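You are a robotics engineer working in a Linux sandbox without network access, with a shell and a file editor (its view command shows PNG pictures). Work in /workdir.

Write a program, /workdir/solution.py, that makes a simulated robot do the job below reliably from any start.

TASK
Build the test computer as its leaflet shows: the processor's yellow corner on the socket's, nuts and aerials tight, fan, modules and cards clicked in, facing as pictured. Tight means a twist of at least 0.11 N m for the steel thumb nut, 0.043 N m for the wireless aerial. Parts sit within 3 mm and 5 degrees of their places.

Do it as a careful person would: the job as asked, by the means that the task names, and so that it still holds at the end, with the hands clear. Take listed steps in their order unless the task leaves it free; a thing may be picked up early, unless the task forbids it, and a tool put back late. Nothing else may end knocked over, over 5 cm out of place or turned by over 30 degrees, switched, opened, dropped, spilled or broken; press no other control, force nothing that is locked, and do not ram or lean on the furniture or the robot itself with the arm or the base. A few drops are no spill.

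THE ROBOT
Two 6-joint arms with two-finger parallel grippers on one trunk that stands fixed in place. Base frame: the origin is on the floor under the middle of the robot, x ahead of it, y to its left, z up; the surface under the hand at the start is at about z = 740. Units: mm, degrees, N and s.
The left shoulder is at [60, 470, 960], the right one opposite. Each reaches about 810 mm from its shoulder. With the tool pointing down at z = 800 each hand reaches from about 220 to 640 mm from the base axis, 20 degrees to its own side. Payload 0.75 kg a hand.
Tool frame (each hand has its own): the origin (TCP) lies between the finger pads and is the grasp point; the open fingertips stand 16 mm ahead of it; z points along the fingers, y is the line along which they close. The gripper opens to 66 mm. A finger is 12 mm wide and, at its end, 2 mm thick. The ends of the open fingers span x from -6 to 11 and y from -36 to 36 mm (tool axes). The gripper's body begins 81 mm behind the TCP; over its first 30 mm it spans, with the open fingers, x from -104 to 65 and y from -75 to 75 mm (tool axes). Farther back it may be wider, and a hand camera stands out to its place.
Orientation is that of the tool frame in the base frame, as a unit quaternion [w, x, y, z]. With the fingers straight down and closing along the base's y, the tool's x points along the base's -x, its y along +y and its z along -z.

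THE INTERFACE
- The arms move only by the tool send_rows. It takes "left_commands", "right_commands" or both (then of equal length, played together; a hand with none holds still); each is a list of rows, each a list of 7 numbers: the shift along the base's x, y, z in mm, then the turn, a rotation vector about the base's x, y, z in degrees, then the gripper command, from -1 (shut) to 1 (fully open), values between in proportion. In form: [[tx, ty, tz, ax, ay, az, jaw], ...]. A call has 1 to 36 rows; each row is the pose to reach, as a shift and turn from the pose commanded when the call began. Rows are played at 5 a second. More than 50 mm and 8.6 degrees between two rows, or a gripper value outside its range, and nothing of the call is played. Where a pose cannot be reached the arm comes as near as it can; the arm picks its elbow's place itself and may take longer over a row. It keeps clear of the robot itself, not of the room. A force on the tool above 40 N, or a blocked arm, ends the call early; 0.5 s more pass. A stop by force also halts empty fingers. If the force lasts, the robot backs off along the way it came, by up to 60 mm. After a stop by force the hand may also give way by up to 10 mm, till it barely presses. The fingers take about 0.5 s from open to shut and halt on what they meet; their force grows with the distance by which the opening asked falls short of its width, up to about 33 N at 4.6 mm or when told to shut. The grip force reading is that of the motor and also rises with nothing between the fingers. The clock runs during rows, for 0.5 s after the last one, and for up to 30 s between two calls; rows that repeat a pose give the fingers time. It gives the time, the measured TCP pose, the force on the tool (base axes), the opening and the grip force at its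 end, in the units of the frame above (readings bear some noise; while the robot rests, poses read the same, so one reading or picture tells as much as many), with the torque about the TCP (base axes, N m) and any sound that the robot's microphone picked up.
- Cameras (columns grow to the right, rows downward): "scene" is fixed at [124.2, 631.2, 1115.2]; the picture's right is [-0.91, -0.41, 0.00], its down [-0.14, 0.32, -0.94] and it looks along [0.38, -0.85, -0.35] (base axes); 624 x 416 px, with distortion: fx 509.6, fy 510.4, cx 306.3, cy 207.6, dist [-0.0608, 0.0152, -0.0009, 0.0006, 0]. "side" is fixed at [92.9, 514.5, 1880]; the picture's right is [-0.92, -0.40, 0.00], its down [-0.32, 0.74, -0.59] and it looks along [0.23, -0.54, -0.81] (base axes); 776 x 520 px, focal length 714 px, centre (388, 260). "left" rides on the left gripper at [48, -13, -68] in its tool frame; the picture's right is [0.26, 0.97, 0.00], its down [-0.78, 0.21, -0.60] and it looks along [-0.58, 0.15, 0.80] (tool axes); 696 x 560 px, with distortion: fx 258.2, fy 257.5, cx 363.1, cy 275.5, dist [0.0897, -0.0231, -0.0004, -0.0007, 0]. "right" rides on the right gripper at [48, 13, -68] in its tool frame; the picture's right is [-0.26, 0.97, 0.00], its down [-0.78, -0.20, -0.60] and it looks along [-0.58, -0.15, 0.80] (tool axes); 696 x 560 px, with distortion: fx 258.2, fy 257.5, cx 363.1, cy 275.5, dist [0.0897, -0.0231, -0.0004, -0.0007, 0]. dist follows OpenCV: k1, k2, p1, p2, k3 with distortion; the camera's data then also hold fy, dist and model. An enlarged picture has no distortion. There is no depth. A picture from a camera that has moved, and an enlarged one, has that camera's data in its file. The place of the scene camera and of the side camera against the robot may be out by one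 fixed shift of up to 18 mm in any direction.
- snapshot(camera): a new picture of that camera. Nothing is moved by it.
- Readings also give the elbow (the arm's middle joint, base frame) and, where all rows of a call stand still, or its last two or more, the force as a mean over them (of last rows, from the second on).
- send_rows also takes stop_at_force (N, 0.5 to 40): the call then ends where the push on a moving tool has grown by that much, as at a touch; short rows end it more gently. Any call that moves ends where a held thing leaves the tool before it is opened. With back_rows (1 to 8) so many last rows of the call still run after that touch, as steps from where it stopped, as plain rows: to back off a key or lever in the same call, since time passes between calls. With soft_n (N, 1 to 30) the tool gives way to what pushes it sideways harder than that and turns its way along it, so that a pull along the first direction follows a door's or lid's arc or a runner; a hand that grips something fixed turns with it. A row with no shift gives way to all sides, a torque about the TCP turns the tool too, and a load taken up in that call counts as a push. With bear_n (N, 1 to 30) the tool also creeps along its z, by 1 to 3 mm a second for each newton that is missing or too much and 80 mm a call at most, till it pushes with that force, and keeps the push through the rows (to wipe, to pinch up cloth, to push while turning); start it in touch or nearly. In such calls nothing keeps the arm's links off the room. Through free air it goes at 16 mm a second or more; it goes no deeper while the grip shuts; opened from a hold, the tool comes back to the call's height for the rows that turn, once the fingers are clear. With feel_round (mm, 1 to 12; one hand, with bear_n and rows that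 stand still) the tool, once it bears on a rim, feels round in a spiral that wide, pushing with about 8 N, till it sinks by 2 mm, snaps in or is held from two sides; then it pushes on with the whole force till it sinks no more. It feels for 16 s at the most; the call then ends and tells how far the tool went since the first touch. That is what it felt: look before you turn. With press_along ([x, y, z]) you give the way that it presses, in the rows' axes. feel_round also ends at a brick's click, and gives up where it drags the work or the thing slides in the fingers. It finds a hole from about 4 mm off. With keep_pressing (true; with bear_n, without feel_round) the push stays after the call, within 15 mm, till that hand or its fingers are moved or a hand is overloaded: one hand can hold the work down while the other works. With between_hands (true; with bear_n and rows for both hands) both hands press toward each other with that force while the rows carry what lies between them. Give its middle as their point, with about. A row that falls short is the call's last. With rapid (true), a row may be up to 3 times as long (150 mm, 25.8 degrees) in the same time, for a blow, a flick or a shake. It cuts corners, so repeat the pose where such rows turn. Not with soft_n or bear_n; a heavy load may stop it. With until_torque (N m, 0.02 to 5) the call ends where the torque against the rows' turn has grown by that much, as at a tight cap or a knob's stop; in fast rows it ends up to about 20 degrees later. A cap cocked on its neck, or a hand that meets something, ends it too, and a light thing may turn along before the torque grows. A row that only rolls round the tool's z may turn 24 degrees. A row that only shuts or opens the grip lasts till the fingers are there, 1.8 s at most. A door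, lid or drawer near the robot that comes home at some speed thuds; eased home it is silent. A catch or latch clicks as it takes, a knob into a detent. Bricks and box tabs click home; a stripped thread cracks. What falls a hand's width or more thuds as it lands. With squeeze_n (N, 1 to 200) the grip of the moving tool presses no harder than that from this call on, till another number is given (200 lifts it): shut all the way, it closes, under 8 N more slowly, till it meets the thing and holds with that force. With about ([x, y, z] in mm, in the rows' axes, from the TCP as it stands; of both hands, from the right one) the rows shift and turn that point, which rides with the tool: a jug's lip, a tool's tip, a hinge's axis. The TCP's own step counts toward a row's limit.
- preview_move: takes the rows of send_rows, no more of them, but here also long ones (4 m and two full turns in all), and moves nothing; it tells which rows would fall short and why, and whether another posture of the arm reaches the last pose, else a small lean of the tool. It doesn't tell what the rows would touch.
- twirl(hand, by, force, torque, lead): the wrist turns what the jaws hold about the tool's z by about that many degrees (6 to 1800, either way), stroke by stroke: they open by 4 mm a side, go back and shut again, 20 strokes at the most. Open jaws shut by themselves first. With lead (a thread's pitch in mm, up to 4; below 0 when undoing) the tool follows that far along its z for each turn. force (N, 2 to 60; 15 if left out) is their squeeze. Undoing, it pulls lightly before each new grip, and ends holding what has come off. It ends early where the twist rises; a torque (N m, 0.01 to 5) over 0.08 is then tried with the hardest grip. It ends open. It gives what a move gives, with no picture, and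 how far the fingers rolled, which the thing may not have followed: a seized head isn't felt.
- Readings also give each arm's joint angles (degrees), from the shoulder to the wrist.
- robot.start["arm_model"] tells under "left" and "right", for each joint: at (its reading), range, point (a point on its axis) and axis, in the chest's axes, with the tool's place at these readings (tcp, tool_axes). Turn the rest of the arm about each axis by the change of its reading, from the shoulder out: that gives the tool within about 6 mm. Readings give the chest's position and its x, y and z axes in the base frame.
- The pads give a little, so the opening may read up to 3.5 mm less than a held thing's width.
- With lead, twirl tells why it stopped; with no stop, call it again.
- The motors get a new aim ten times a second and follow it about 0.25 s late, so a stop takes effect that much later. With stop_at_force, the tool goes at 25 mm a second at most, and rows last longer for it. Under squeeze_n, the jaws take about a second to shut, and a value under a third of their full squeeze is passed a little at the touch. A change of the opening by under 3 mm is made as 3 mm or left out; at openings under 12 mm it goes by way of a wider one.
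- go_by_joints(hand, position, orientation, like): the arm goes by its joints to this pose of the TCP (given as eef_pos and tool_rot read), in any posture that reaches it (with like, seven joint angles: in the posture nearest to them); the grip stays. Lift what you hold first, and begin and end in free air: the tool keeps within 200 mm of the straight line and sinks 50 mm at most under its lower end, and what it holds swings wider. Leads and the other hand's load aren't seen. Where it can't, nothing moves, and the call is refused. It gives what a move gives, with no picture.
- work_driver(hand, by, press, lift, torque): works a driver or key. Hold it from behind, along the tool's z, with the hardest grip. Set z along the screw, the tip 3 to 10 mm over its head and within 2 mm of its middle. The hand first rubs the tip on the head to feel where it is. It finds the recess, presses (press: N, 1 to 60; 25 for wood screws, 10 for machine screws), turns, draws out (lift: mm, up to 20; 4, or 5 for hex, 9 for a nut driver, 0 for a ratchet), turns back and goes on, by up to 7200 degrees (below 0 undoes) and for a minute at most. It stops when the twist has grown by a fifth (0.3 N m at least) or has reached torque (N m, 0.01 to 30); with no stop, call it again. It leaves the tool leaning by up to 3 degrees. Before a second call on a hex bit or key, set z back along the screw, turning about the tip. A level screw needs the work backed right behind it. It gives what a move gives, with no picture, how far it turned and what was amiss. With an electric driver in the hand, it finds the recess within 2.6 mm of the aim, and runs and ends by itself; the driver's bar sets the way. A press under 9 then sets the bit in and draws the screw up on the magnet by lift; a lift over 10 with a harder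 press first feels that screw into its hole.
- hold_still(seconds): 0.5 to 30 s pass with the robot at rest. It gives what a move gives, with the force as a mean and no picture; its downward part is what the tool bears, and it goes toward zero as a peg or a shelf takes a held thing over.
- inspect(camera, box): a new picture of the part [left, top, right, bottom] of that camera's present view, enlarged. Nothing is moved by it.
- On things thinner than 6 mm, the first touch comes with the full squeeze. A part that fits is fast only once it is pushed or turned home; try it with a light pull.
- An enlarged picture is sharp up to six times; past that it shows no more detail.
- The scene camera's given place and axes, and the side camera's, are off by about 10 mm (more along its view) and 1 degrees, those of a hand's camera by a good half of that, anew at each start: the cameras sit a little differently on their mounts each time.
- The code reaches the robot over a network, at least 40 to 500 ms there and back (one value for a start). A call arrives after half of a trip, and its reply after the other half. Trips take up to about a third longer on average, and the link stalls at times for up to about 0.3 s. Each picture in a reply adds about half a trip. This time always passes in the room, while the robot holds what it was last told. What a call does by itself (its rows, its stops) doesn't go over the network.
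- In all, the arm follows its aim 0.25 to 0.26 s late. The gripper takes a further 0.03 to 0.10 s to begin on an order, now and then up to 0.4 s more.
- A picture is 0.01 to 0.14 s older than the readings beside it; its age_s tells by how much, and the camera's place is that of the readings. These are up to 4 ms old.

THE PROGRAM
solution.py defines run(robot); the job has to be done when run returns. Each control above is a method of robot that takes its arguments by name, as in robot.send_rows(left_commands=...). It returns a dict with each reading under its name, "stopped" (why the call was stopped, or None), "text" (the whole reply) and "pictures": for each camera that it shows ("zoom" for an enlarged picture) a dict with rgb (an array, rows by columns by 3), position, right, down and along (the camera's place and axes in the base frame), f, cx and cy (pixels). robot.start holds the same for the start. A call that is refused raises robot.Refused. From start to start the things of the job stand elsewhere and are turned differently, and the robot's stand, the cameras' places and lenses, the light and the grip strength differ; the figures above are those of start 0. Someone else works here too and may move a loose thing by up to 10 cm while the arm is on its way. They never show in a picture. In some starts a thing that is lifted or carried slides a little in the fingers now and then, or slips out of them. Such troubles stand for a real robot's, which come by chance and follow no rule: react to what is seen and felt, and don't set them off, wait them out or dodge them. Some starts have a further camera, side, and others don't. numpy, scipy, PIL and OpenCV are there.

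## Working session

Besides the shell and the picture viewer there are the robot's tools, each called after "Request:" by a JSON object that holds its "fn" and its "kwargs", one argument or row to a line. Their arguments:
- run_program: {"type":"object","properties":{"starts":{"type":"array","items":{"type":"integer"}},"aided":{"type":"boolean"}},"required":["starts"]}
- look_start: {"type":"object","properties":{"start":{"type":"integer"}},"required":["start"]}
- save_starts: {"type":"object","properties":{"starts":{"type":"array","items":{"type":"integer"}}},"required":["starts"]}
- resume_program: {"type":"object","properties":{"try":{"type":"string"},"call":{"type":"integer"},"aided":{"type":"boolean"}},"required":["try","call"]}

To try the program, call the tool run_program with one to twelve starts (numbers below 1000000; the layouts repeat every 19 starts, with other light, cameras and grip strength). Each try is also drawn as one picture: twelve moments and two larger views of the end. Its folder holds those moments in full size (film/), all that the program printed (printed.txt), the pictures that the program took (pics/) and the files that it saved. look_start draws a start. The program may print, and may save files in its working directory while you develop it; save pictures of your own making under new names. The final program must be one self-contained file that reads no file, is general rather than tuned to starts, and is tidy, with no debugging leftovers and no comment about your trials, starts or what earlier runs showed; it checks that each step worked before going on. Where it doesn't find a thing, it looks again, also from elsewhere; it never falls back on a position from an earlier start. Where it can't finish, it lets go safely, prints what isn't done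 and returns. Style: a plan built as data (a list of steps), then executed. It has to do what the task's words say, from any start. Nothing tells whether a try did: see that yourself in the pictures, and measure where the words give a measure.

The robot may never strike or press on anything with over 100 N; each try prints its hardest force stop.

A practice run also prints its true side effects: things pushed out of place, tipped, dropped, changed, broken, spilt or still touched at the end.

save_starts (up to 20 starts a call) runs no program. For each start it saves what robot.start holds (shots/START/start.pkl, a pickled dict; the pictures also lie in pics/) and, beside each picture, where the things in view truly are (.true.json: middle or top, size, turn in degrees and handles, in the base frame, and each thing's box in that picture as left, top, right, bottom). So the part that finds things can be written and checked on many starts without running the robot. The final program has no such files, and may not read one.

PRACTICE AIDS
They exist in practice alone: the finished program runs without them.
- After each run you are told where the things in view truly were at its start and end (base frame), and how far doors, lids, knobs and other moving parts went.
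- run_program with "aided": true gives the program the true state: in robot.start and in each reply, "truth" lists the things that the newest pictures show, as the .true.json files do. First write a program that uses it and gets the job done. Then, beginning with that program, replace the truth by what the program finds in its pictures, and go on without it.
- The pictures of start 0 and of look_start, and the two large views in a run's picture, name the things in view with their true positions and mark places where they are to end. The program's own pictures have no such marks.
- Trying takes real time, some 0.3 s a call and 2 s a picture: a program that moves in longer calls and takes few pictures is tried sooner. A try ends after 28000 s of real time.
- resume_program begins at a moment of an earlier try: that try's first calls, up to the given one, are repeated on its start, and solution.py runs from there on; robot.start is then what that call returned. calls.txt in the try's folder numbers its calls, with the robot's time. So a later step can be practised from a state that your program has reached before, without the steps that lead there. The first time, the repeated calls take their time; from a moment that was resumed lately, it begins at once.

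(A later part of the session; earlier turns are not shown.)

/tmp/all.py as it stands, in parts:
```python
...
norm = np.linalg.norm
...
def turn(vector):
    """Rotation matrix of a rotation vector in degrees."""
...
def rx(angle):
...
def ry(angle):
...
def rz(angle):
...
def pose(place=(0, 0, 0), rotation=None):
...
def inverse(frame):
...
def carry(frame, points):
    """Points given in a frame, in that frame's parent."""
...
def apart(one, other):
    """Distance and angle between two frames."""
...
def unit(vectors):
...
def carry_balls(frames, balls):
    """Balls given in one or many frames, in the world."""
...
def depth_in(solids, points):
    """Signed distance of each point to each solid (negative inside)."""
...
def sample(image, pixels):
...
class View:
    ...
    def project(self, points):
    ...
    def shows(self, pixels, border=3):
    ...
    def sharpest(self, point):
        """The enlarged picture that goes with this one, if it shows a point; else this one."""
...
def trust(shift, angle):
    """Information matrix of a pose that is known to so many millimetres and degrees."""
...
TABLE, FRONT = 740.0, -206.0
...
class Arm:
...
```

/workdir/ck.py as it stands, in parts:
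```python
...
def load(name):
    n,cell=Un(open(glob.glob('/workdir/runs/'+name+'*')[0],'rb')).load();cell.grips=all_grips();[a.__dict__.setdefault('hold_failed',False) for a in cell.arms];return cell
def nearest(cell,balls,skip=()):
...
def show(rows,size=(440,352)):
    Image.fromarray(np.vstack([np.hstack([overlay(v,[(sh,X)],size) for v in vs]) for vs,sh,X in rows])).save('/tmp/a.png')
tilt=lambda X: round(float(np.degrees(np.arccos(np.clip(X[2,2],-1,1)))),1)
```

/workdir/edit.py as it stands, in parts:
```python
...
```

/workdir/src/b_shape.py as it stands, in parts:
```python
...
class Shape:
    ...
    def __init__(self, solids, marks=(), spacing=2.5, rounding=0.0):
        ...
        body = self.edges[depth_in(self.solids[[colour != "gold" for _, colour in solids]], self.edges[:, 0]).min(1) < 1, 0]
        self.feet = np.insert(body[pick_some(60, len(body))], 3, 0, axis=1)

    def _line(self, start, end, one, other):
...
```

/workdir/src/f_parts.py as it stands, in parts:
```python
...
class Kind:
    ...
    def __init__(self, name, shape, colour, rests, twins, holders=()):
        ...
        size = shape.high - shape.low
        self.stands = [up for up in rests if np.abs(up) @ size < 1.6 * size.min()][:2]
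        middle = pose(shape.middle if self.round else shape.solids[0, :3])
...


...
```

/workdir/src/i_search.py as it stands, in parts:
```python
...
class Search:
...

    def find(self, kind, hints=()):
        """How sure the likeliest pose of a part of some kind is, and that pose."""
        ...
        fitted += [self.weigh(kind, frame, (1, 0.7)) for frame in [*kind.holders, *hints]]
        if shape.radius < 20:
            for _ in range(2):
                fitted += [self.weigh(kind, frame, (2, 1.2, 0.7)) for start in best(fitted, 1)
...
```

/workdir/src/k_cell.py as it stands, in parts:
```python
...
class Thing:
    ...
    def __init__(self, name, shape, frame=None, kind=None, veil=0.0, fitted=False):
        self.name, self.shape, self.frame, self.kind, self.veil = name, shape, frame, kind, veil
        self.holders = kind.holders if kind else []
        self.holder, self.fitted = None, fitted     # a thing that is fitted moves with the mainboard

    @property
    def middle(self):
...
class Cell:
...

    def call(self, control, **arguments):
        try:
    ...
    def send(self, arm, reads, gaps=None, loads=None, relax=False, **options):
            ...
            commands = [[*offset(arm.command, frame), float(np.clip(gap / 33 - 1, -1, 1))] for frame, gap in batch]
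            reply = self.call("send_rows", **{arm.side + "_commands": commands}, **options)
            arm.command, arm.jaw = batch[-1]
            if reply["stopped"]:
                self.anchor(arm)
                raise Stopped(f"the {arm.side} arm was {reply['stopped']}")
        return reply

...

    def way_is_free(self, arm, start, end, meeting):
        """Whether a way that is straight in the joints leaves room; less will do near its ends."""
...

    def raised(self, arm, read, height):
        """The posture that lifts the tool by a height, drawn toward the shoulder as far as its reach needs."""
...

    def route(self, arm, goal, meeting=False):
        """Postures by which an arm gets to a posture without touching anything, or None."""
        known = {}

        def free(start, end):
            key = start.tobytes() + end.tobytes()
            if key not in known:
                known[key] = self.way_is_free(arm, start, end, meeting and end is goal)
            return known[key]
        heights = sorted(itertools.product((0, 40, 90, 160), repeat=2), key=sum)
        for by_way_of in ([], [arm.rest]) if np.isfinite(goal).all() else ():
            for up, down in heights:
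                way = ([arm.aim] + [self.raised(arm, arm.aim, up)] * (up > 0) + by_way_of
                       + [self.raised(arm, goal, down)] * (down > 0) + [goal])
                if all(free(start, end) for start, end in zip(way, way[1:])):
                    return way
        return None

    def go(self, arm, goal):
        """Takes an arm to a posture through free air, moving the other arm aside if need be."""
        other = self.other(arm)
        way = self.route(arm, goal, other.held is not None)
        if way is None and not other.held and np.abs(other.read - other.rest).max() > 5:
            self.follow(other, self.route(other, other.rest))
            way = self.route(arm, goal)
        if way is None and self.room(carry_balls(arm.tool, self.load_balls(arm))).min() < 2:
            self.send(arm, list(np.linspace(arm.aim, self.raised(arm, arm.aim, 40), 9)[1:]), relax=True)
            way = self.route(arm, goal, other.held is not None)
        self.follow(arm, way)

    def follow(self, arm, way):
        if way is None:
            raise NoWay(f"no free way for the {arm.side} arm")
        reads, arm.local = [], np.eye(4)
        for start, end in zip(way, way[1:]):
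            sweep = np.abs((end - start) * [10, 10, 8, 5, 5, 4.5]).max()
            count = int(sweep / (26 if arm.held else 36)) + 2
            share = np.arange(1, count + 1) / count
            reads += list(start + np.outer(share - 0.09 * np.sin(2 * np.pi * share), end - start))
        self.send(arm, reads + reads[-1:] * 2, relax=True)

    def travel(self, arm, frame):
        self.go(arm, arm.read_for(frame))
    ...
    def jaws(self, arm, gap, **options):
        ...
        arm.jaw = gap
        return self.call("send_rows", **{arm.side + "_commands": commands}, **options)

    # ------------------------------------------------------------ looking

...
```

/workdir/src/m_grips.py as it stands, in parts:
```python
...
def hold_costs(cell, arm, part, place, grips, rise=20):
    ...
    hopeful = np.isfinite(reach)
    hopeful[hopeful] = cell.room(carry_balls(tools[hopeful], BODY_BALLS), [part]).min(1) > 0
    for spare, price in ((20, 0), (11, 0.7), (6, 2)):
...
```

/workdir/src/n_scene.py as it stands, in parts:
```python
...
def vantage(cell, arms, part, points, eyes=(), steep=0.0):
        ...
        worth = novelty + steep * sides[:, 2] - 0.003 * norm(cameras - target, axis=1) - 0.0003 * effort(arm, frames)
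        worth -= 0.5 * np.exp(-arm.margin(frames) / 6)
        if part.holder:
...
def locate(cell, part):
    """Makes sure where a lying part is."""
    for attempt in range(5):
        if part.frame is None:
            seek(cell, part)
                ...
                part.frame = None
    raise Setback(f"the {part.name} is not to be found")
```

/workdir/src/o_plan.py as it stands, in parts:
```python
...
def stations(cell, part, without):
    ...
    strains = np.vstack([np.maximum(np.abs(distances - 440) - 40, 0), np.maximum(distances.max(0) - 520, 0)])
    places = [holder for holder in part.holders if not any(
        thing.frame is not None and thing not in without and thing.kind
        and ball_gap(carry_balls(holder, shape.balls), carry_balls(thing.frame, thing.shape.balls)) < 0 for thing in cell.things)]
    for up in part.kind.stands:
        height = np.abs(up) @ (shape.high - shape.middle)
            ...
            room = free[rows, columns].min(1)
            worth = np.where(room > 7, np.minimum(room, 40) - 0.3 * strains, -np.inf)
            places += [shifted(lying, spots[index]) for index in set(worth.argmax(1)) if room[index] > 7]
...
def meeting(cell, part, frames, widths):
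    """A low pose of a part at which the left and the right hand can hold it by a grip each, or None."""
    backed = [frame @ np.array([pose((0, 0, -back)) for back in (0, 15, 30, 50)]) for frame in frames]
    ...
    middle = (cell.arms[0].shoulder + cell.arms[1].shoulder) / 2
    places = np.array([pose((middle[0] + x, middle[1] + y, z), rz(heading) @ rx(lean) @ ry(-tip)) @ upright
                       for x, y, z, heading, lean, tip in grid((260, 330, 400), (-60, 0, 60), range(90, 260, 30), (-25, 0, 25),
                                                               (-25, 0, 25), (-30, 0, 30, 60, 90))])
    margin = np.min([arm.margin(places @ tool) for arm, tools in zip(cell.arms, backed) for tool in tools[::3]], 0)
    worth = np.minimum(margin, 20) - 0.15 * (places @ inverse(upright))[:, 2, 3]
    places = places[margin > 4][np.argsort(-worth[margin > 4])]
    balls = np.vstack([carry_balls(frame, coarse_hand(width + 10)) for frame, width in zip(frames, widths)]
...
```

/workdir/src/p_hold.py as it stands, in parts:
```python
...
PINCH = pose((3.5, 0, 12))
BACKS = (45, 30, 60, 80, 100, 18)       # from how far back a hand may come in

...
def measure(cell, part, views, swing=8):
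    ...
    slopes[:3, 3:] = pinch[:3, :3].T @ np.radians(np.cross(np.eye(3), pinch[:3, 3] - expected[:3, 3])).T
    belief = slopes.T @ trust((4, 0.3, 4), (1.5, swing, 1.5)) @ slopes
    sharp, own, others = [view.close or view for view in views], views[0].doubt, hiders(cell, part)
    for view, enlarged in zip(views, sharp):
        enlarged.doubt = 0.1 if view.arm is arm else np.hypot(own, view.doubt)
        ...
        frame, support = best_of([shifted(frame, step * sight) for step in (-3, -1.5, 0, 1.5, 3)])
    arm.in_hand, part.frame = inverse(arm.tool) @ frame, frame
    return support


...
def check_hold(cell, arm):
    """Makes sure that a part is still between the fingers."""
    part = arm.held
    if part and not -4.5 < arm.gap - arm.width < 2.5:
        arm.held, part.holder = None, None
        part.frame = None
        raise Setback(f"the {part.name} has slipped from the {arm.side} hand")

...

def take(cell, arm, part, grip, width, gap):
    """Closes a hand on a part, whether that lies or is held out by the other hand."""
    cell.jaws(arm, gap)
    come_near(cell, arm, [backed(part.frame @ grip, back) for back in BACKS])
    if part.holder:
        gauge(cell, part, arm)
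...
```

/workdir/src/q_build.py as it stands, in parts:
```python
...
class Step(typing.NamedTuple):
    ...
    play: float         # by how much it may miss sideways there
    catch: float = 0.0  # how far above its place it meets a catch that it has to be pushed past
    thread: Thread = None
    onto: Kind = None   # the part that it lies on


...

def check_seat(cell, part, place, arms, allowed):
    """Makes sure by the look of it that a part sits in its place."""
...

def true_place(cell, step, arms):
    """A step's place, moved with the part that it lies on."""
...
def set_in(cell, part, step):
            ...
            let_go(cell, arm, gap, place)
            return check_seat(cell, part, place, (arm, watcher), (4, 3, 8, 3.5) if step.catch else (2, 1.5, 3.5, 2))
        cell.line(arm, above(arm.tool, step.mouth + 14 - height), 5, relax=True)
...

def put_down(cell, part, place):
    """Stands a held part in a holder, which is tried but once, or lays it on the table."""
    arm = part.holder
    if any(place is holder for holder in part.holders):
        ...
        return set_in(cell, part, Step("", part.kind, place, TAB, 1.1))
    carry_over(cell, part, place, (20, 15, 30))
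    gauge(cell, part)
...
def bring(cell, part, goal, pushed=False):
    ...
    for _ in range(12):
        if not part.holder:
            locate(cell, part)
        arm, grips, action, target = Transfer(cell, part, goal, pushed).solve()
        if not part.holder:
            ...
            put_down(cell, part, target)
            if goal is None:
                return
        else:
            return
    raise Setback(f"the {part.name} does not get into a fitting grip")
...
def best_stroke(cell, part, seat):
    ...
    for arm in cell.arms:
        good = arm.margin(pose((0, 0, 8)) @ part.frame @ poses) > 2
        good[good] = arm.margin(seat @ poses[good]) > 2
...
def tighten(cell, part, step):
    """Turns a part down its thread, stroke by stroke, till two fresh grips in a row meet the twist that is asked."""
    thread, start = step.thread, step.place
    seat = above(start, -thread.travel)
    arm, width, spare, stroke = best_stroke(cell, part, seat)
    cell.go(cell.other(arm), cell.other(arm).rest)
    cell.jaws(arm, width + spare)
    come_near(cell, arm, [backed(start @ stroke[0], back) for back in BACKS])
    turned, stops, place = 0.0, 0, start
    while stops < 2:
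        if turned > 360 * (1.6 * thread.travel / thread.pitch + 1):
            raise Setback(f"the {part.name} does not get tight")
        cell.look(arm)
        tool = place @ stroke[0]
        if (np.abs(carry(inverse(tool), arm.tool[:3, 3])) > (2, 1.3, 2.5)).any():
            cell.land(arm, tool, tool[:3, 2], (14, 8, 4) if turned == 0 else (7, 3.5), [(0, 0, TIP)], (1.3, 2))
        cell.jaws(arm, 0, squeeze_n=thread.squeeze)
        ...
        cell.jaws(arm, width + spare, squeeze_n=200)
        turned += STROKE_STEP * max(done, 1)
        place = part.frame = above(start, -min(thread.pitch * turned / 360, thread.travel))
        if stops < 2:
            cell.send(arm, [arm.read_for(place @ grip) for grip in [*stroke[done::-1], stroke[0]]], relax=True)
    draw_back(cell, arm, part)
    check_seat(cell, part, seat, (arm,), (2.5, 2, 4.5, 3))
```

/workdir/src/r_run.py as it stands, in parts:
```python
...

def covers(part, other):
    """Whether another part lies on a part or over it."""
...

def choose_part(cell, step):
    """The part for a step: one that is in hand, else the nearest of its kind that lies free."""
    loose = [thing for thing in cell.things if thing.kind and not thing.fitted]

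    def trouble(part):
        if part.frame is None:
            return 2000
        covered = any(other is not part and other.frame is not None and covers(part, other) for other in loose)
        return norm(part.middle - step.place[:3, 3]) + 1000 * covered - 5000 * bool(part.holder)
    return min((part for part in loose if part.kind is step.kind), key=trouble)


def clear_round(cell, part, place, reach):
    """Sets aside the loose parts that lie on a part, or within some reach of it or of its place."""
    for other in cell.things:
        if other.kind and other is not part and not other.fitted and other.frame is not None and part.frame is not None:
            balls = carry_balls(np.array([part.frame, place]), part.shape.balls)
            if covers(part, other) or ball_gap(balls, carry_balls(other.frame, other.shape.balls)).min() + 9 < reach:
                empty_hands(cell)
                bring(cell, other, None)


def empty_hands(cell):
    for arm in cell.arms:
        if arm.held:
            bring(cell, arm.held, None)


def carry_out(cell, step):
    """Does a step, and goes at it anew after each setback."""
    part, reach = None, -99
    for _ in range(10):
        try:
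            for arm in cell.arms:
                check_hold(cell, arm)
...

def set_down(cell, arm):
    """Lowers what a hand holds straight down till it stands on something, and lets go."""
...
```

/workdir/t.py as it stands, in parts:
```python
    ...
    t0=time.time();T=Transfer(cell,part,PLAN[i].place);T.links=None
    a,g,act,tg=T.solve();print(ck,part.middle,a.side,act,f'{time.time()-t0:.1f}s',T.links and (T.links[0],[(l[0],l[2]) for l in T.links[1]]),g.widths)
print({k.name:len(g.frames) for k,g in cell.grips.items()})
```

```bash
cd /workdir && cat > e1.py <<'E'
from edit import *
sub('k_cell.py',('''            if reply["stopped"]:
                self.anchor(arm)
                raise Stopped(f"the {arm.side} arm was {reply['stopped']}")
''','''            if reply["stopped"] or "out of reach" in reply["text"]:
                self.anchor(arm)
                raise Stopped(f"the {arm.side} arm was {reply['stopped'] or 'kept from its aim'}")
'''),
('''        return self.call("send_rows", **{arm.side + "_commands": commands}, **options)

''','''        reply = self.call("send_rows", **{arm.side + "_commands": commands}, **options)
        if reply["stopped"]:
            self.anchor(arm)
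        return reply

'''))
between('k_cell.py','    def way_is_free','    def raised','''    def leeway(self, arm, start, end, meeting):
        """How much room, up to 16 mm, a way leaves that is straight in the joints; less will do near its ends."""
        count = int(np.abs((end - start) * [1, 1, 0.8, 0.4, 0.4, 0.3]).max() / 1.5) + 2
        reads = np.linspace(start, end, count)
        base, bend = arm.base, arm.bend((start + end) / 2)
        balls = carry_balls(np.array([base @ chain(arm.sign, read + bend)[0] for read in reads]), self.load_balls(arm))
        gone, left = (norm(balls[..., :3] - balls[index, :, :3], axis=-1) for index in (0, -1))
        room = self.room(balls)
        leeway = room[room < np.minimum(room[0] + 0.25 * gone, np.maximum(room[-1], 0) + 0.25 * left) - 1.5].min(initial=16)
        others = self.arm_balls(self.other(arm))
        others = others[others[:, 3] > 4]
        if leeway < 4 or ball_gap(np.array([arm.link_balls(read) for read in reads[::3]]), others).min() < 12:
            return 0
        large = balls[0, :, 3] > 4
        room = ball_gap(balls[:, large, None], others)
        near_end = np.maximum(room[-1], 3) + 0.3 * left[:, large] if meeting else np.inf
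        return leeway * (room > np.minimum(np.minimum(room[0] + 0.3 * gone[:, large], near_end) - 1.5, 24)).all()

''')
between('k_cell.py','    def route(','    def travel(','''    def route(self, arm, goal, meeting=False):
        """Postures by which an arm gets to a posture without touching anything, and the room that they leave; or None."""
        if not np.isfinite(goal).all():
            return None
        known, heights = {}, sorted(itertools.product((0, 40, 90, 160), repeat=2), key=sum)

        def leeway(start, end):
            key = start.tobytes() + end.tobytes()
            if key not in known:
                known[key] = self.leeway(arm, start, end, meeting and end is goal)
            return known[key]
        ups, downs = ({height: [self.raised(arm, read, height)] * (height > 0) for height in (0, 40, 90, 160)}
                      for read in (arm.aim, goal))
        hubs = [[], [self.raised(arm, (arm.aim + goal) / 2, 200)]] + [[arm.rest]] * (not arm.held)
        for need, hub, (up, down) in itertools.product((16, 8, 4), hubs, heights):
            way = [arm.aim, *ups[up], *hub, *downs[down], goal]
            if all(leeway(start, end) >= need for start, end in zip(way, way[1:])):
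                return way, [leeway(start, end) for start, end in zip(way, way[1:])]
        return None

    def go(self, arm, goal):
        """Takes an arm to a posture through free air, moving the other arm aside if need be."""
        other = self.other(arm)
        way = self.route(arm, goal, other.held is not None)
        if way is None and not other.held and np.abs(other.read - other.rest).max() > 5:
            self.follow(other, self.route(other, other.rest))
            way = self.route(arm, goal)
        if way is None and self.room(carry_balls(arm.tool, self.load_balls(arm))).min() < 2:
            self.send(arm, list(np.linspace(arm.aim, self.raised(arm, arm.aim, 40), 9)[1:]), relax=True)
            way = self.route(arm, goal, other.held is not None)
        self.follow(arm, way)

    def follow(self, arm, way):
        """Goes along a route, the slower the less room it leaves."""
        if way is None:
            raise NoWay(f"no free way for the {arm.side} arm")
        (postures, leeways), reads, arm.local = way, [], np.eye(4)
        for start, end, leeway in zip(postures, postures[1:], leeways):
            sweep = np.abs((end - start) * [10, 10, 8, 5, 5, 4.5]).max()
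            count = int(sweep / (leeway * (1.6 if arm.held else 2.25))) + 2
            share = np.arange(1, count + 1) / count
            reads += list(start + np.outer(share - 0.09 * np.sin(2 * np.pi * share), end - start))
        self.send(arm, reads + reads[-1:] * 2, relax=True)
        if apart(arm.tool, arm.tool_at(arm.aim))[0] > 25:
            self.anchor(arm)
            raise Stopped(f"the {arm.side} arm has not got to its aim")

''')
sub('k_cell.py',('''        self.holders = kind.holders if kind else []
        self.holder, self.fitted = None, fitted     # a thing that is fitted moves with the mainboard
''','''        self.holder, self.fitted = None, fitted     # a thing that is fitted moves with the mainboard
        self.turned = 0.0                           # how far it has been turned down its thread
'''))
sub('m_grips.py',('cell.room(carry_balls(tools[hopeful], BODY_BALLS), [part]).min(1) > 0','cell.room(carry_balls(tools[hopeful], np.vstack([BODY_BALLS, BODY_BALLS - [0, 0, 20, 0]])), [part]).min(1) > 0'))
between('o_plan.py','    places = [holder for holder','    for up in part.kind.stands','    places = []\n')
sub('o_plan.py',('''    places = np.array([pose((middle[0] + x, middle[1] + y, z), rz(heading) @ rx(lean) @ ry(-tip)) @ upright
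                       for x, y, z, heading, lean, tip in grid((260, 330, 400), (-60, 0, 60), range(90, 260, 30), (-25, 0, 25),
                                                               (-25, 0, 25), (-30, 0, 30, 60, 90))])
''','''    options = grid((-180, -120, -60), (-60, 0, 60), range(90, 260, 30), (-25, 0, 25), (-25, 0, 25), (-30, 0, 30, 60, 90))
    places = np.array([pose((x, middle[1] + y, z), rz(heading) @ rx(lean) @ ry(-tip)) @ upright
                       for x, y, z, heading, lean, tip in options])
'''),('''    worth = np.minimum(margin, 20) - 0.15 * (places @ inverse(upright))[:, 2, 3]
''','''    worth = np.minimum(margin, 20) - 0.15 * options[:, 2] - 20 * (options[:, 0] < FRONT + 50) + 5 * cell.whims(len(options))
'''),('"""A low pose of a part at which','"""A pose of a part, low over the table, at which'),
('''np.minimum(room, 40) - 0.3 * strains, -np.inf)''','''np.minimum(room, 40) - 0.3 * strains + 8 * cell.whims(len(room)), -np.inf)'''))
sub('k_cell.py',('''    def call(self, control''','''    def whims(self, count):
        """Random worths that grow with a step's setbacks, so that a choice that has failed is not made again and again."""
        return self.setbacks * self.random.random(count)

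    def call(self, control'''))
sub('n_scene.py',('worth -= 0.5 * np.exp(-arm.margin(frames) / 6)','worth += 0.1 * cell.whims(len(frames)) - 0.5 * np.exp(-arm.margin(frames) / 6)'))

sub('p_hold.py',('BACKS = (45, 30, 60, 80, 100, 18) ','BACKS = (45, 30, 60, 80, 100, 20) '),
('trust((4, 0.3, 4), (1.5, swing, 1.5))','trust((4, 0.3, 4), (0.8, swing, 0.8))'),
('''    arm.in_hand, part.frame = inverse(arm.tool) @ frame, frame
    return support
''','''    arm.in_hand = inverse(arm.tool) @ frame
    if len(views) > 1 and support > 0.35 and views[1].doubt < own:
        seen = fit(shape, frame, sharp[1:], (0.5, 0.3), (frame, trust(own, 0.01)), others)[0]
        arm.local = pose(seen[:3, 3] - frame[:3, 3]) @ arm.local
    part.frame = arm.tool @ arm.in_hand
    return support
'''),
('''    sharp, own, others = [view.close or view for view in views], views[0].doubt, hiders(cell, part)
''','''    sharp, own, others = [copy.copy(view.close or view) for view in views], views[0].doubt, hiders(cell, part)
'''),
('seen = fit(shape, frame, sharp[1:],','seen = fit(shape, frame, [views[1].close or views[1]],'),
('''    """Makes sure that a part is still between the fingers."""''','''    """Makes sure that a part is still between the fingers; if not, it is taken to lie below them."""'''),
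('''        arm.held, part.holder = None, None
        part.frame = None
''','''        arm.held, part.holder, part.frame = None, None, above(part.frame, PCB - part.middle[2])
'''),
('''def take(cell, arm, part, grip, width, gap):
    """Closes a hand on a part, whether that lies or is held out by the other hand."""
    cell.jaws(arm, gap)
    come_near(cell, arm, [backed(part.frame @ grip, back) for back in BACKS])
''','''def approach(cell, arm, part, tool, gap):
    """Opens a hand and takes it to where it can come straight in to a pose on a part; shuns that grip if it cannot."""
    cell.jaws(arm, gap, squeeze_n=200)
    way = np.array([backed(tool, back) for back in range(0, max(BACKS) + 1, 5)])
    room = np.minimum.accumulate(cell.room(carry_balls(way, hand_balls(arm.sign, gap)), [part]).min(1))
    try:
        come_near(cell, arm, [way[back // 5] for back in BACKS if room[back // 5] > min(room[0], 1.5) - 1])
    except NoWay:
        cell.grips[part.kind].shun(inverse(part.frame) @ tool)
        raise


def take(cell, arm, part, grip, width, gap):
    """Closes a hand on a part, whether that lies or is held out by the other hand."""
    approach(cell, arm, part, part.frame @ grip, gap)
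'''))

between('q_build.py','def put_down(','    carry_over(cell, part, place, (20','''def put_down(cell, part, place):
    arm = part.holder
''')
sub('q_build.py',('arm.margin(pose((0, 0, 8)) @ part.frame @ poses)','arm.margin(above(seat, 12) @ poses)'),
('''    arm, width, spare, stroke = best_stroke(cell, part, seat)
    cell.go(cell.other(arm), cell.other(arm).rest)
    cell.jaws(arm, width + spare)
    come_near(cell, arm, [backed(start @ stroke[0], back) for back in BACKS])
    turned, stops, place = 0.0, 0, start
    while stops < 2:
        if turned > 360 * (1.6 * thread.travel / thread.pitch + 1):
''','''    arm, width, spare, stroke = best_stroke(cell, part, seat)
    place = part.frame = above(start, -min(thread.pitch * part.turned / 360, thread.travel))
    cell.go(cell.other(arm), cell.other(arm).rest)
    approach(cell, arm, part, place @ stroke[0], width + spare)
    stops, whole, first = 0, 360 * thread.travel / thread.pitch, part.turned
    while stops < (2 if part.turned > 0.85 * whole else 4):
        if part.turned > first:
            cell.send(arm, [arm.read_for(place @ grip) for grip in [*stroke[done::-1], stroke[0]]], relax=True)
        if part.turned > first + 1.6 * whole + 360:
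'''),('if turned == 0 else','if part.turned == first else'),
('''        turned += STROKE_STEP * max(done, 1)
        place = part.frame = above(start, -min(thread.pitch * turned / 360, thread.travel))
        if stops < 2:
            cell.send(arm, [arm.read_for(place @ grip) for grip in [*stroke[done::-1], stroke[0]]], relax=True)
''','''        part.turned += STROKE_STEP * max(done, 1)
        place = part.frame = above(start, -min(thread.pitch * part.turned / 360, thread.travel))
'''),('stops, whole, first = 0, 360','stops, done, whole, first = 0, 0, 360'),
('till two fresh grips in a row meet','till fresh grips in a row meet'))
sub('r_run.py',('''    part, reach = None, -99
    for _ in range(10):
''','''    part, reach = None, -99
    for cell.setbacks in range(10):
'''))
E
./py e1.py; sed -i 's/    for t in cell.things: t.__dict__.setdefault(.holders.*/    for t in cell.things: t.__dict__.setdefault("turned",0.)/' hooks.py; sed -i 's/;return cell$/;[t.__dict__.setdefault("turned",0.) for t in cell.things];cell.__dict__.update(slides=0,setbacks=0,random=np.random.default_rng(0));return cell/' ck.py; cat > t1.py <<'E'
from ck import *
cell=load('037_start3/ck_0062')
for t in cell.things: print(t.name,t.frame[:3,3].round(),t.frame[:3,2].round(2))
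print([a.shoulder.round() for a in cell.arms])
p=max([t for t in cell.things if t.kind is NUT],key=lambda t:t.middle[0]);g=cell.grips[NUT];arm=cell.arms[0]
c,T=reach_costs(arm,p.frame,g,20);ok=np.isfinite(c);print(ok.sum(),(180-np.degrees(np.arccos(T[ok][:,2,2]))).min())
T=T[ok];W=np.broadcast_to(g.widths,ok.shape)[ok];out=[]
body=cell.room(carry_balls(T,BODY_BALLS),[p]).min(1)
for w in np.unique(W):
    b=hand_balls(arm.sign,w+6);s=(cell.room(carry_balls(T[W==w],b),[p])-needed_room(b)).min(1)
    for i in np.argsort(-s)[:4]: X=T[W==w][i];print(w,s[i].round(1),180-tilt(X),X[:3,2].round(2),X[:3,1].round(2),nearest(cell,carry_balls(X,b),[p])[:2])
E
./py t1.py | sed 's/np.float64//g; s/array//g; s/  */ /g'; grep -n 'STEP\|!!' runs/037_start3/log.txt | cut -c1-150 | head -30
```

```text
mainboard [0. 0. 0.] [0. 0. 1.]
tray [0. 0. 0.] [0. 0. 1.]
deck [-465. 17. -737.] [-0.02 0.01 1. ]
leaflet [207. -17. 5.] [ 0.5 -0.01 0.86]
yellow module [ 104. -361. 13.] [0.97 0.22 0.09]
memory stick [ 55. -186. 15.] [-0. 0.02 1. ]
memory stick [ 55. -230. 15.] [-0.01 0.03 1. ]
sound card [-125. -252. 15.] [-0. -0. 1.]
heat sink [-112. 315. 13.] [-0. -0.01 1. ]
orange module [ 10. -296. 14.] [0. 0.02 1. ]
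graphics card [ -65. -252. 15.] [-0. 0. 1.]
fan [-40. 200. 12.] [-0. -0. 1.]
processor [-120. 200. 21.] [ 0. -0.01 1. ]
aerial [100. 320. 11.] [0. 0. 1.]
aerial [ 45. 265. 12.] [-0. -0. 1.]
thumb nut [ 7. 372. 8.] [ 0.96 0.28 -0.02]
thumb nut [154. 271. 8.] [-0.23 -0.97 -0.01]
[([-432., 495., 220.]), ([-429., -449., 221.])]
776 13.29755920052753
15.5 -12.8 44.599999999999994 [ 0.15 -0.69 -0.71] [-0.89 0.22 -0.4 ] [((-8.4), 'aerial', ([107., 319., 69., 10.])), ((-4.6), 'tray', ([134., 291., 14., 7.]))]
15.5 -12.8 44.599999999999994 [ 0.15 -0.69 -0.71] [-0.89 0.22 -0.4 ] [((-8.4), 'aerial', ([107., 319., 69., 10.])), ((-4.6), 'tray', ([134., 291., 14., 7.]))]
15.5 -13.4 30.900000000000006 [ 0.44 0.26 -0.86] [ 0.89 -0.22 0.4 ] [((-8.5), 'aerial', ([ 53., 243., 87., 27.])), ((-6.4), 'tray', ([132., 249., 8., 3.]))]
15.5 -13.4 30.900000000000006 [ 0.44 0.26 -0.86] [ 0.89 -0.22 0.4 ] [((-8.5), 'aerial', ([ 53., 243., 87., 27.])), ((-6.4), 'tray', ([132., 249., 8., 3.]))]
23.7 -4.9 13.300000000000011 [ 0.23 -0.04 -0.97] [0.23 0.97 0.01] [((0.1), 'aerial', ([131., 317., 118., 27.])), ((3.7), 'tray', ([141., 242., 15., 3.]))]
23.7 -4.9 13.300000000000011 [ 0.23 -0.04 -0.97] [0.23 0.97 0.01] [((0.1), 'aerial', ([131., 317., 118., 27.])), ((3.7), 'tray', ([141., 242., 15., 3.]))]
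23.7 -4.9 13.300000000000011 [ 0.23 -0.04 -0.97] [0.23 0.97 0.01] [((0.1), 'aerial', ([131., 317., 118., 27.])), ((3.7), 'tray', ([141., 242., 15., 3.]))]
23.7 -4.9 13.300000000000011 [ 0.23 -0.04 -0.97] [0.23 0.97 0.01] [((0.1), 'aerial', ([131., 317., 118., 27.])), ((3.7), 'tray', ([141., 242., 15., 3.]))]
1:[62] STEP 0 processor into its socket sim 129s
17:[103] STEP 1 heat sink onto the studs sim 228s
26:!! heat sink onto the studs: the left hand did not get hold of the heat sink
31:!! heat sink onto the studs: the left hand did not get hold of the heat sink
36:!! heat sink onto the studs: the left hand did not get hold of the heat sink
41:!! heat sink onto the studs: the left hand did not get hold of the heat sink
46:!! heat sink onto the studs: the left hand did not get hold of the heat sink
47:[208] STEP 2 near thumb nut tight sim 452s
49:!! near thumb nut tight: there is no room to hold the thumb nut
51:!! near thumb nut tight: there is no room to hold the thumb nut
53:!! near thumb nut tight: there is no room to hold the thumb nut
58:!! near thumb nut tight: the left hand did not get hold of the aerial
63:!! near thumb nut tight: the left hand did not get hold of the aerial
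64:[279] STEP 3 far thumb nut tight sim 664s
66:!! far thumb nut tight: there is no room to hold the thumb nut
68:!! far thumb nut tight: there is no room to hold the thumb nut
73:!! far thumb nut tight: the left hand did not get hold of the thumb nut
75:!! far thumb nut tight: there is no room to hold the thumb nut
80:!! far thumb nut tight: the left hand did not get hold of the aerial
81:[351] STEP 4 fan clicked onto the heat sink sim 842s
86:!! fan clicked onto the heat sink: the left hand did not get hold of the fan
91:!! fan clicked onto the heat sink: the left hand did not get hold of the fan
96:!! fan clicked onto the heat sink: the left hand did not get hold of the fan
101:!! fan clicked onto the heat sink: the left hand did not get hold of the fan
106:!! fan clicked onto the heat sink: the left hand did not get hold of the fan
107:[452] STEP 5 left memory stick clicked in sim 1054s
121:!! left memory stick clicked in: the left hand did not get hold of the memory stick
126:!! left memory stick clicked in: the left hand did not get hold of the memory stick
131:!! left memory stick clicked in: the left hand did not get hold of the memory stick
136:!! left memory stick clicked in: the left hand did not get hold of the memory stick
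```

```bash
cd /workdir && cat > e1.py <<'E'
from edit import *
between('r_run.py','def covers(','def choose_part','''def covers(other, part, place):
    """Whether a loose thing lies on a part that is at some place, or over it."""
    lifted = np.vstack([carry(above(place, height), part.shape.skin[::3]) for height in (6, 12, 20)])
    return depth_in(other.shape.solids, carry(inverse(other.frame), lifted)).min() < -1


def loose_things(cell, but):
    return [thing for thing in cell.things if thing.kind and not thing.fitted and thing.frame is not None and thing is not but]


''')
between('r_run.py','    loose = [thing for thing in cell.things if thing.kind and not thing.fitted]\n','def empty_hands','''    def trouble(part):
        if part.frame is None or part.holder:
            return -1 if part.holder else np.inf
        covered = any(covers(other, part, part.frame) for other in loose_things(cell, part))
        return norm(part.middle - step.place[:3, 3]) + 20 * hindrance(cell, part, None, []) + 1000 * covered
    return min((part for part in cell.things if part.kind is step.kind and not part.fitted), key=trouble)


def hindrance(cell, part, place, gone):
    """How awkward it would be to hold a part where it lies, and at a place, if some things were gone."""
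    things, cell.things = cell.things, [thing for thing in cell.things if thing not in gone]
    transfer, cell.things = Transfer(cell, part, place), things
    return min(transfer.start.min(), 40) + (place is not None) * min(transfer.end.min(), 40)


def clear_round(cell, part, place):
    """Sets aside the loose parts that lie on a part or on its place, or that keep the hands from either."""
    loose = sorted(loose_things(cell, part), key=lambda other: min(
        ball_gap(carry_balls(frame, part.shape.balls), carry_balls(other.frame, other.shape.balls)) for frame in (part.frame, place)))
    gone = [other for other in loose if covers(other, part, place) or (not part.holder and covers(other, part, part.frame))]
    if hindrance(cell, part, place, gone) > hindrance(cell, part, place, loose) + 10:
        choices = [[*gone, *more] for count in (1, 2, 3) for more in itertools.combinations(loose[:6 - count], count)]
        gone = min([gone] + choices, key=lambda some: hindrance(cell, part, place, some) + 7 * len(some))
    for other in sorted(set(gone), key=lambda other: -other.middle[2]):
        empty_hands(cell)
        bring(cell, other, None)
    return bool(gone)


''')
between('r_run.py','def carry_out(','def set_down','''def build_in(cell, step):
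    """Gets a part for a step, frees it and its place, and sets it in; gives the part."""
    part = choose_part(cell, step)
    if not part.holder:
        empty_hands(cell)
        locate(cell, part)
    if clear_round(cell, part, step.place):
        locate(cell, part)
    if step.catch or part.holder or not sits(cell, part, step):
        bring(cell, part, step.place, step.catch > 0)
        set_in(cell, part, step)
    part.fitted = True
    return part


def carry_out(cell, step):
    """Does a step, and goes at it anew after each setback."""
    part = None
    for cell.setbacks in range(12):
        try:
            for arm in cell.arms:
                check_hold(cell, arm)
            part = part or build_in(cell, step)
            return tighten(cell, part, step) if step.thread else None
        except (Setback, ValueError) as setback:
            print(f"{step.title}: {setback}")
    raise Setback("a step has failed too often")


''')
sub('r_run.py',('''        if arm.held:
            bring(cell, arm.held, None)


def build''','''        if arm.held:
            bring(cell, arm.held, None)


def build'''),('''        empty_hands(cell)
        bring(cell, other, None)
''','''        empty_hands(cell)
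        locate(cell, other)
        bring(cell, other, None)
'''))
sub('q_build.py',('''        if not part.holder:
            locate(cell, part)
        arm, grips''','''        arm, grips'''),('''            if goal is None:
                return
''','''            if goal is None:
                return
            locate(cell, part)
'''),
('''    catch: float = 0.0  # how far above its place it meets a catch that it has to be pushed past
    thread: Thread = None
    onto: Kind = None   # the part that it lies on
''','''    catch: float = 0.0  # how far above its place it meets a catch that it has to be pushed past
    thread: Thread = None
    onto: Kind = None   # the part that it lies on
'''))
between('q_build.py','def check_seat(','def true_place','''def sits(cell, part, step):
    """Whether a part, as it was last seen, sits at a step's place; if so, it is taken to be just there."""
    allowed = (4, 3, 8, 3.5) if step.catch else (2.2, 1.7, 4, 2.5)
    for place in step.place @ cell.grips[part.kind].alike:
        if (misfit(part, place, part.frame) < allowed).all():
            part.frame = place
            return True
    return False


def check_seat(cell, part, step, arms):
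    """Makes sure by the look of it that a part that was left at a step's place sits there."""
    left_at = part.frame
    part.frame, support = seen_at(cell, part, left_at, arms)
    if support < 0.3 or not sits(cell, part, step):
        part.frame = left_at
        locate(cell, part)
        if not sits(cell, part, step):
            raise Setback(f"the {part.name} does not sit in its place")


''')
sub('q_build.py',('return check_seat(cell, part, place, (arm, watcher), (4, 3, 8, 3.5) if step.catch else (2, 1.5, 3.5, 2))','return check_seat(cell, part, step, (arm, watcher))'),
('check_seat(cell, part, seat, (arm,), (2.5, 2, 4.5, 3))','check_seat(cell, part, step._replace(place=seat), (arm,))'))
sub('n_scene.py',('''    """Makes sure where a lying part is."""
    for attempt in range(5):
''','''    """Makes sure where a part is that no hand holds."""
    for attempt in range(0 if part.holder else 5):
'''),('''    raise Setback(f"the {part.name} is not to be found")''','''    if not part.holder:
        raise Setback(f"the {part.name} is not to be found")'''))
sub('f_parts.py',('self.stands = [up for up in rests if np.abs(up) @ size < 1.6 * size.min()][:2]','self.stands = [up for up in rests if self.round or np.abs(up) @ size < 1.6 * size.min()][:2]'))
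sub('o_plan.py',('np.minimum(room, 40) - 0.3','np.minimum(room, 30 + 1.2 * height) - 0.3'))
E
./py e1.py; cat > t1.py <<'E'
from ck import *
cell=load('037_start3/ck_0062')
print({k.name:k.stands for k in KINDS})
p=max([t for t in cell.things if t.kind is NUT],key=lambda t:t.middle[0])
def bring(cell,part,goal):
    t0=time.time();r=Transfer(cell,part,goal).solve();print('aside',part.name,part.middle.round(),r[0].side,r[2],r[3][:3,3].round(),r[3][:3,2].round(),time.time()-t0);part.frame=r[3]
import ck;ck.bring=bring;ck.locate=lambda *a:0
for i,st in enumerate(PLAN):
    t0=time.time();p=choose_part(cell,st);t1=time.time();clear_round(cell,p,st.place);print(i,p.middle.round(),f'{t1-t0:.1f} {time.time()-t1:.1f}',hindrance(cell,p,None,[]),hindrance(cell,p,st.place,[]));p.frame=st.place;p.fitted=True
E
./py t1.py | sed 's/np.float64//g; s/array//g; s/  */ /g'
```

```text
{'yellow module': [(0, 1, 0), (0, -1, 0)], 'memory stick': [(0, 1, 0), (0, -1, 0)], 'sound card': [(0, 1, 0), (0, -1, 0)], 'heat sink': [(0, 0, 1)], 'orange module': [(0, 1, 0), (0, -1, 0)], 'graphics card': [(0, 1, 0), (0, -1, 0)], 'fan': [(0, 0, 1)], 'processor': [(0, 0, 1)], 'aerial': [(0, 0, 1), (0, 1, 0)], 'thumb nut': [(0, 0, 1), (0, 1, 0)]}
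0 [-120. 200. 24.] 0.1 0.2 0.7355671492394595 2.4983728689676115
1 [-112. 315. 27.] 0.1 0.7 0.650901170965392 1.5396931007452186
2 [ 18. 375. 8.] 0.9 5.7 0.5512221261452296 0.8217659478751045
aside aerial [100. 320. 62.] left put down [-90. 280. 12.] [0. 0. 1.] 1.4534547328948975
3 [151. 259. 8.] 0.1 15.2 6.322537340878057 7.343463640813072
4 [-40. 200. 20.] 0.2 1.5 0.36079854772714165 1.8302432113062739
5 [ 55. -185. 33.] 0.4 1.1 0.1325409182867916 0.2899313318399789
6 [ 55. -230. 33.] 0.2 0.8 0.10655183599689422 0.25401896033038174
7 [ 10. -295. 37.] 0.2 1.0 0.0374583964200216 0.09804410152393314
8 [ 123. -356. 15.] 0.1 0.7 1.6505214710642637 1.8662447689589146
9 [ -65. -252. 47.] 0.1 0.6 0.6228458643290343 0.6539868943173175
10 [-125. -252. 40.] 0.1 1.1 0.014605069908541712 1.1823791947746995
11 [ 45. 265. 63.] 1.3 1.9 0.6185172093267854 0.7797042662170315
12 [-90. 280. 63.] 0.8 3.3 0.6071990025315094 0.6081243037464943
```

```bash
cd /workdir && cat > e1.py <<'E'
from edit import *
sub('n_scene.py',('range(0 if part.holder else 5)','range(5)'),('''    if not part.holder:
        raise Setback(f"the {part.name} is not to be found")''','''    raise Setback(f"the {part.name} is not to be found")'''),('where a part is that no hand holds','where a lying part is'))
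sub('r_run.py',('    if hindrance(cell, part, place, gone) > hindrance(cell, part, place, loose) + 10:\n','    spoilt = hindrance(cell, part, place, gone) - 10\n    if spoilt > 0 and spoilt > hindrance(cell, part, place, loose):\n'))
sub('i_search.py',('''    def find(self, kind, hints=()):''','''    def settled(self, shape, frame):
        """Some poses near one, level or less tipped, and higher or lower, from which a fit may do better."""
        middle = carry(frame, shape.middle)
        axis = max(np.vstack([frame[:3, :3].T, -frame[:3, :3].T]), key=lambda axis: axis[2])
        tip = unit(np.cross(axis, UP[0])) * np.degrees(np.arccos(min(axis[2], 1)))
        views = nearest_views(self.views, middle, 3)
        starts = [pose(middle + [0, 0, rise], turn(share * tip) @ frame[:3, :3]) @ pose(-shape.middle)
                  for share, rise in ((1, -3), (1, 0), (1, 3), (0.5, 0))]
        return [self.improve(shape, start, views, (2, 2, 1, 0, 0, 3), 3)[1] for start in starts if views]

    def find(self, kind, hints=()):'''),('''        if shape.radius < 20:
''','''        fitted += [self.weigh(kind, frame, (1.5, 1, 0.7)) for start in best(fitted, 1) for frame in self.settled(shape, start)]
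        if shape.radius < 20:
'''))
E
cat > tfind.py <<'E'
from ck import *
cell=load('037_start0/ck_0594_loose');res={}
SH={k:v for k,v in NAMED.items() if isinstance(v,Shape)}
for f in sorted(glob.glob('/workdir/runs/'+sys.argv[1]+'/dbg/*find.pkl')):
    vs,d=views_of(f[14:-4],cell);k=KIND[d['kind']];known=[(SH[a],b) for a,b in d['known'] if a in SH];c=carry(d['hint'],k.shape.middle)
    s=Search(vs,known,[(FLOOR,np.eye(4),.6)]+[(a,b,{id(MAINBOARD):.4,id(TRAY):1,id(DECK):1}.get(id(a),0.)) for a,b in known],c[:2]-130,c[:2]+130)
    t0=time.time();q,X=s.find(k,[d['hint']]);q0=s.weigh(k,d['found'],(.5,))[0];m=apart(X@pose(k.shape.middle),d['found']@pose(k.shape.middle))
    if abs(q-q0)>.03 or m[0]>1: print(f[14:-9],k.name,f'{q0:.2f} -> {q:.2f} moved {m[0]:.1f} {m[1]:.0f} tilt',tilt(d['found']),tilt(X),f'{time.time()-t0:.1f}s')
E
./py e1.py; ls runs/03[3-7]*/dbg/*find.pkl | wc -l; (./py tfind.py '037_start0' & ./py tfind.py '037_start3'; wait)
```

```text
100
037_start0/dbg/0385 thumb nut 0.40 -> 0.26 moved 139.8 172 tilt 90.7 147.1 3.9s
037_start0/dbg/0662 memory stick 0.45 -> 0.50 moved 0.9 1 tilt 0.6 0.2 2.0s
037_start0/dbg/0942 memory stick 0.50 -> 0.57 moved 2.2 7 tilt 5.6 1.6 1.7s
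037_start0/dbg/1064 yellow module 0.33 -> 0.38 moved 0.0 0 tilt 80.9 80.9 1.5s
037_start3/dbg/0150 heat sink 0.43 -> 0.47 moved 0.0 0 tilt 0.6 0.6 1.8s
037_start3/dbg/0288 thumb nut 0.40 -> 0.43 moved 0.0 0 tilt 90.7 90.7 4.3s
037_start3/dbg/0297 thumb nut 0.40 -> 0.44 moved 0.0 0 tilt 90.8 90.8 4.6s
037_start3/dbg/0306 thumb nut 0.40 -> 0.44 moved 0.0 0 tilt 90.8 90.8 4.4s
```

```bash
cd /workdir && cat > t1.py <<'E'
from ck import *
cell=load('037_start0/ck_0594_loose');rows=[]
SH={k:v for k,v in NAMED.items() if isinstance(v,Shape)}
for f in ('0077','0385'):
    vs,d=views_of(f'037_start0/dbg/{f}_find',cell);k=KIND[d['kind']];known=[(SH[a],b) for a,b in d['known'] if a in SH];c=carry(d['hint'],k.shape.middle)
    s=Search(vs,known,[(FLOOR,np.eye(4),.6)]+[(a,b,{id(MAINBOARD):.4,id(TRAY):1,id(DECK):1}.get(id(a),0.)) for a,b in known],c[:2]-130,c[:2]+130)
    q,X=s.find(k,[d['hint']]);print(len(vs),q,X[:3,3],tilt(X),'hint',d['hint'][:3,3],tilt(d['hint']),'found',d['found'][:3,3],[v.doubt for v in vs],[v.camera[:3,3].round() for v in vs])
    if f=='0077':
        T=pose((-120,200,22));q,Y=max((s.weigh(k,T@pose(rotation=r),(1,.7,.5)) for r in QUARTERS),key=lambda a:a[0]);print(q,Y[:3,3],tilt(Y))
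        for Z in s.settled(k.shape,X): q,W=s.weigh(k,Z,(1.5,1,.7));print(Z[:3,3],tilt(Z),q,W[:3,3],tilt(W))
    else: Y=d['found']
    rows+=[([v.sharpest(c) for v in vs[:2]],k.shape,X),([v.sharpest(c) for v in vs[:2]],k.shape,Y)]
Image.fromarray(np.vstack([np.hstack([overlay(v,[(sh,X)],(330,264)) for vs,sh,X in rows[i:i+2] for v in vs]) for i in (0,2)])).save('/tmp/a.png')
E
./py t1.py | sed 's/np.float64//g; s/array//g; s/  */ /g'
```

```text
2 0.4491147520117241 [-120.35 198.65 19.04] 13.4 hint [-120.09 199.9 21.29] 0.5 found [-120.35 198.65 19.04] [0.15, 0.7] [([-123., 228., 210.]), ([-267., 138., 129.])]
0.3733840922726803 [-119.53 200.16 20.77] 0.7
[-119.53 198.96 16.25] 0.0 0.4731314289859733 [-119.5 198.67 16.52] 1.8
[-119.02 199.41 20.35] 0.0 0.46725249725914075 [-119.55 199.22 21.04] 0.3
[-119.11 199.42 20.48] 0.0 0.4670191788817664 [-119.55 199.23 21.04] 0.3
[-120.42 198.45 19.82] 6.7 0.4225248716760642 [-120.01 198.96 19.14] 8.2
3 0.25632353430158195 [262.08 87.62 23.76] 147.1 hint [141.97 -4.92 8.49] 91.4 found [166.95 -35.51 7.65] [0.15, 0.7, 0.15] [([102., -34., 188.]), ([ 150., -154., 110.]), ([ -8., 5., 111.])]
```

View /tmp/a.png

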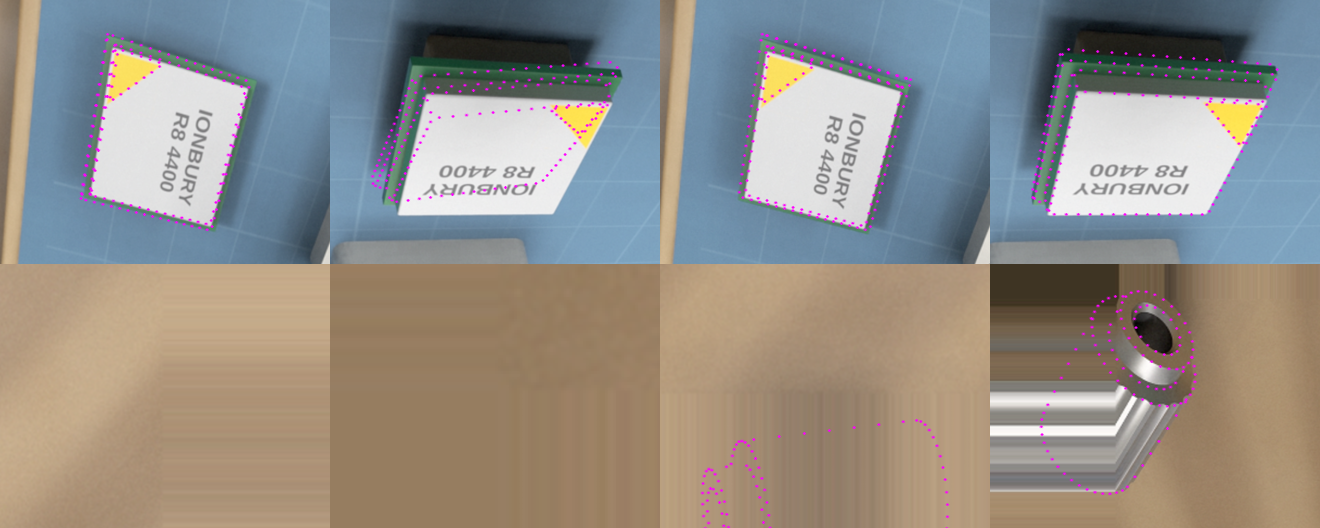

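```bash
cd /workdir && cat > e1.py <<'E'
from edit import *
sub('b_shape.py',('''        self.feet = np.insert(body[pick_some(60, len(body))], 3, 0, axis=1)
''','''        middles = self.solids[0, :3] + np.vstack([np.eye(3), -np.eye(3)]) * self.solids[0, 3:6]
        self.feet = np.insert(np.vstack([body[pick_some(60, len(body))], middles]), 3, 0, axis=1)
'''))
E
grep -n 'PROCESSOR = ' -A3 src/f_parts.py; sed -i 's/middles = self.solids\[0, :3\] + np.vstack(\[np.eye(3), -np.eye(3)\]) \* self.solids\[0, 3:6\]/middles = np.vstack([solid[:3] + side * np.diag(solid[3:6]) for solid, colour in solids for side in (-1, 1)\n                             if colour != "gold"])/' e1.py; ./py e1.py; ./py tfind.py 037_start0 | head -3
```

```text
32:PROCESSOR = Kind("processor", Shape(
33-    [box(0, 0, 36, 36, 2, 6, "white"), box(0, 0, 40, 40, 0, 2, "green")],
34-    [patch(2, 6, [(-17.3, 17.3), (-5.3, 17.3), (-17.3, 5.3)], "yellow")]), "white", UP, QUARTERS)
35-SINK = Kind("heat sink", Shape(
037_start0/dbg/0077 processor 0.32 -> 0.70 moved 2.1 14 tilt 13.4 0.2 1.8s
037_start0/dbg/0385 thumb nut 0.40 -> 0.25 moved 118.3 177 tilt 90.7 41.7 4.3s
037_start0/dbg/0662 memory stick 0.45 -> 0.50 moved 0.9 1 tilt 0.6 0.2 1.9s
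```

```bash
cd /workdir && cat > t1.py <<'E'
from ck import *
cell=load('037_start0/ck_0594_loose');best={k:[] for k in SLOTS}
TABS={'right memory':126,'left memory':126,'orange':22.6,'yellow':49.5,'graphics':85,'sound':22.6}
import re
for f in sorted(glob.glob('/workdir/runs/03[3-7]*/dbg/*.pkl')):
    n=int(f.split('/')[-1][:4]);d=pickle.load(open(f,'rb'))
    if d['kind'] not in('processor','heat sink','thumb nut','fan'): continue
    for p in d['views']:
        if p['doubt']>.5 and not 'hand' in f or p['doubt']>.5: continue
        v=unpack(p,cell)
        for w in (v,v.close):
            if w is None: continue
            for k,(x,y,a,b) in SLOTS.items():
                P=np.array([(x-a/2,y-b/2,SLOT_TOP),(x+a/2,y+b/2,SLOT_TOP),(x,y,SLOT_TOP)]);r=v.camera[:3,3]-P[2]
                if w.shows(w.project(P)).all():
                    X,Y=np.meshgrid(np.arange(-a/2-3,a/2+3,.1),np.arange(-b/2-3,b/2+3,.1));im=sample(w.rgb,w.project(np.stack([X+x,Y+y,0*X+SLOT_TOP],-1)))
                    best[k].append((w.focal[0]/norm(r)*unit(r)[2]**2,im if a>b else im.transpose(1,0,2),f[14:-4]));best[k]=sorted(best[k],key=lambda o:-o[0])[:30]
rows=[]
for k,l in best.items():
    ims=np.array([o[1] for o in l],float);row=[]
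    for im in (np.median(ims[:14],0),np.median(ims[14:],0)):
        im=np.ascontiguousarray((255*(im/im.max())**.6).astype(np.uint8));h,w=im.shape[:2]
        for s in (-1,1): cv2.line(im,(int(w/2+s*TABS[k]*5),0),(int(w/2+s*TABS[k]*5),25),(255,0,255),1)
        cv2.line(im,(0,h//2),(25,h//2),(255,0,255),1);cv2.line(im,(w-25,h//2),(w,h//2),(255,0,255),1)
        row.append(cv2.copyMakeBorder(np.hstack([im[:,:160],0*im[:,:4],im[:,-160:]]),0,170-h,0,10,0))
    rows.append(np.hstack(row));print(k,[round(o[0],1) for o in l[::6]])
Image.fromarray(np.hstack([np.vstack(rows[:3]),np.vstack(rows[3:])])).save('/tmp/a.png')
E
./py t1.py | sed 's/np.float64//g'
```

```text
right memory [(0.7), (0.3), (0.3)]
left memory [(0.6)]
orange [(0.5), (0.5), (0.2), (0.2), (0.1)]
yellow [(1.4), (0.4), (0.2)]
graphics [(1.0), (0.5)]
sound [(1.2), (0.6), (0.5), (0.5), (0.3)]
numpy/_core/fromnumeric.py:3860: RuntimeWarning: Mean of empty slice.
  return _methods._mean(a, axis=axis, dtype=dtype,
numpy/_core/_methods.py:136: RuntimeWarning: invalid value encountered in divide
  ret = um.true_divide(
/workdir/t1.py:22: RuntimeWarning: invalid value encountered in cast
  im=np.ascontiguousarray((255*(im/im.max())**.6).astype(np.uint8));h,w=im.shape[:2]
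```

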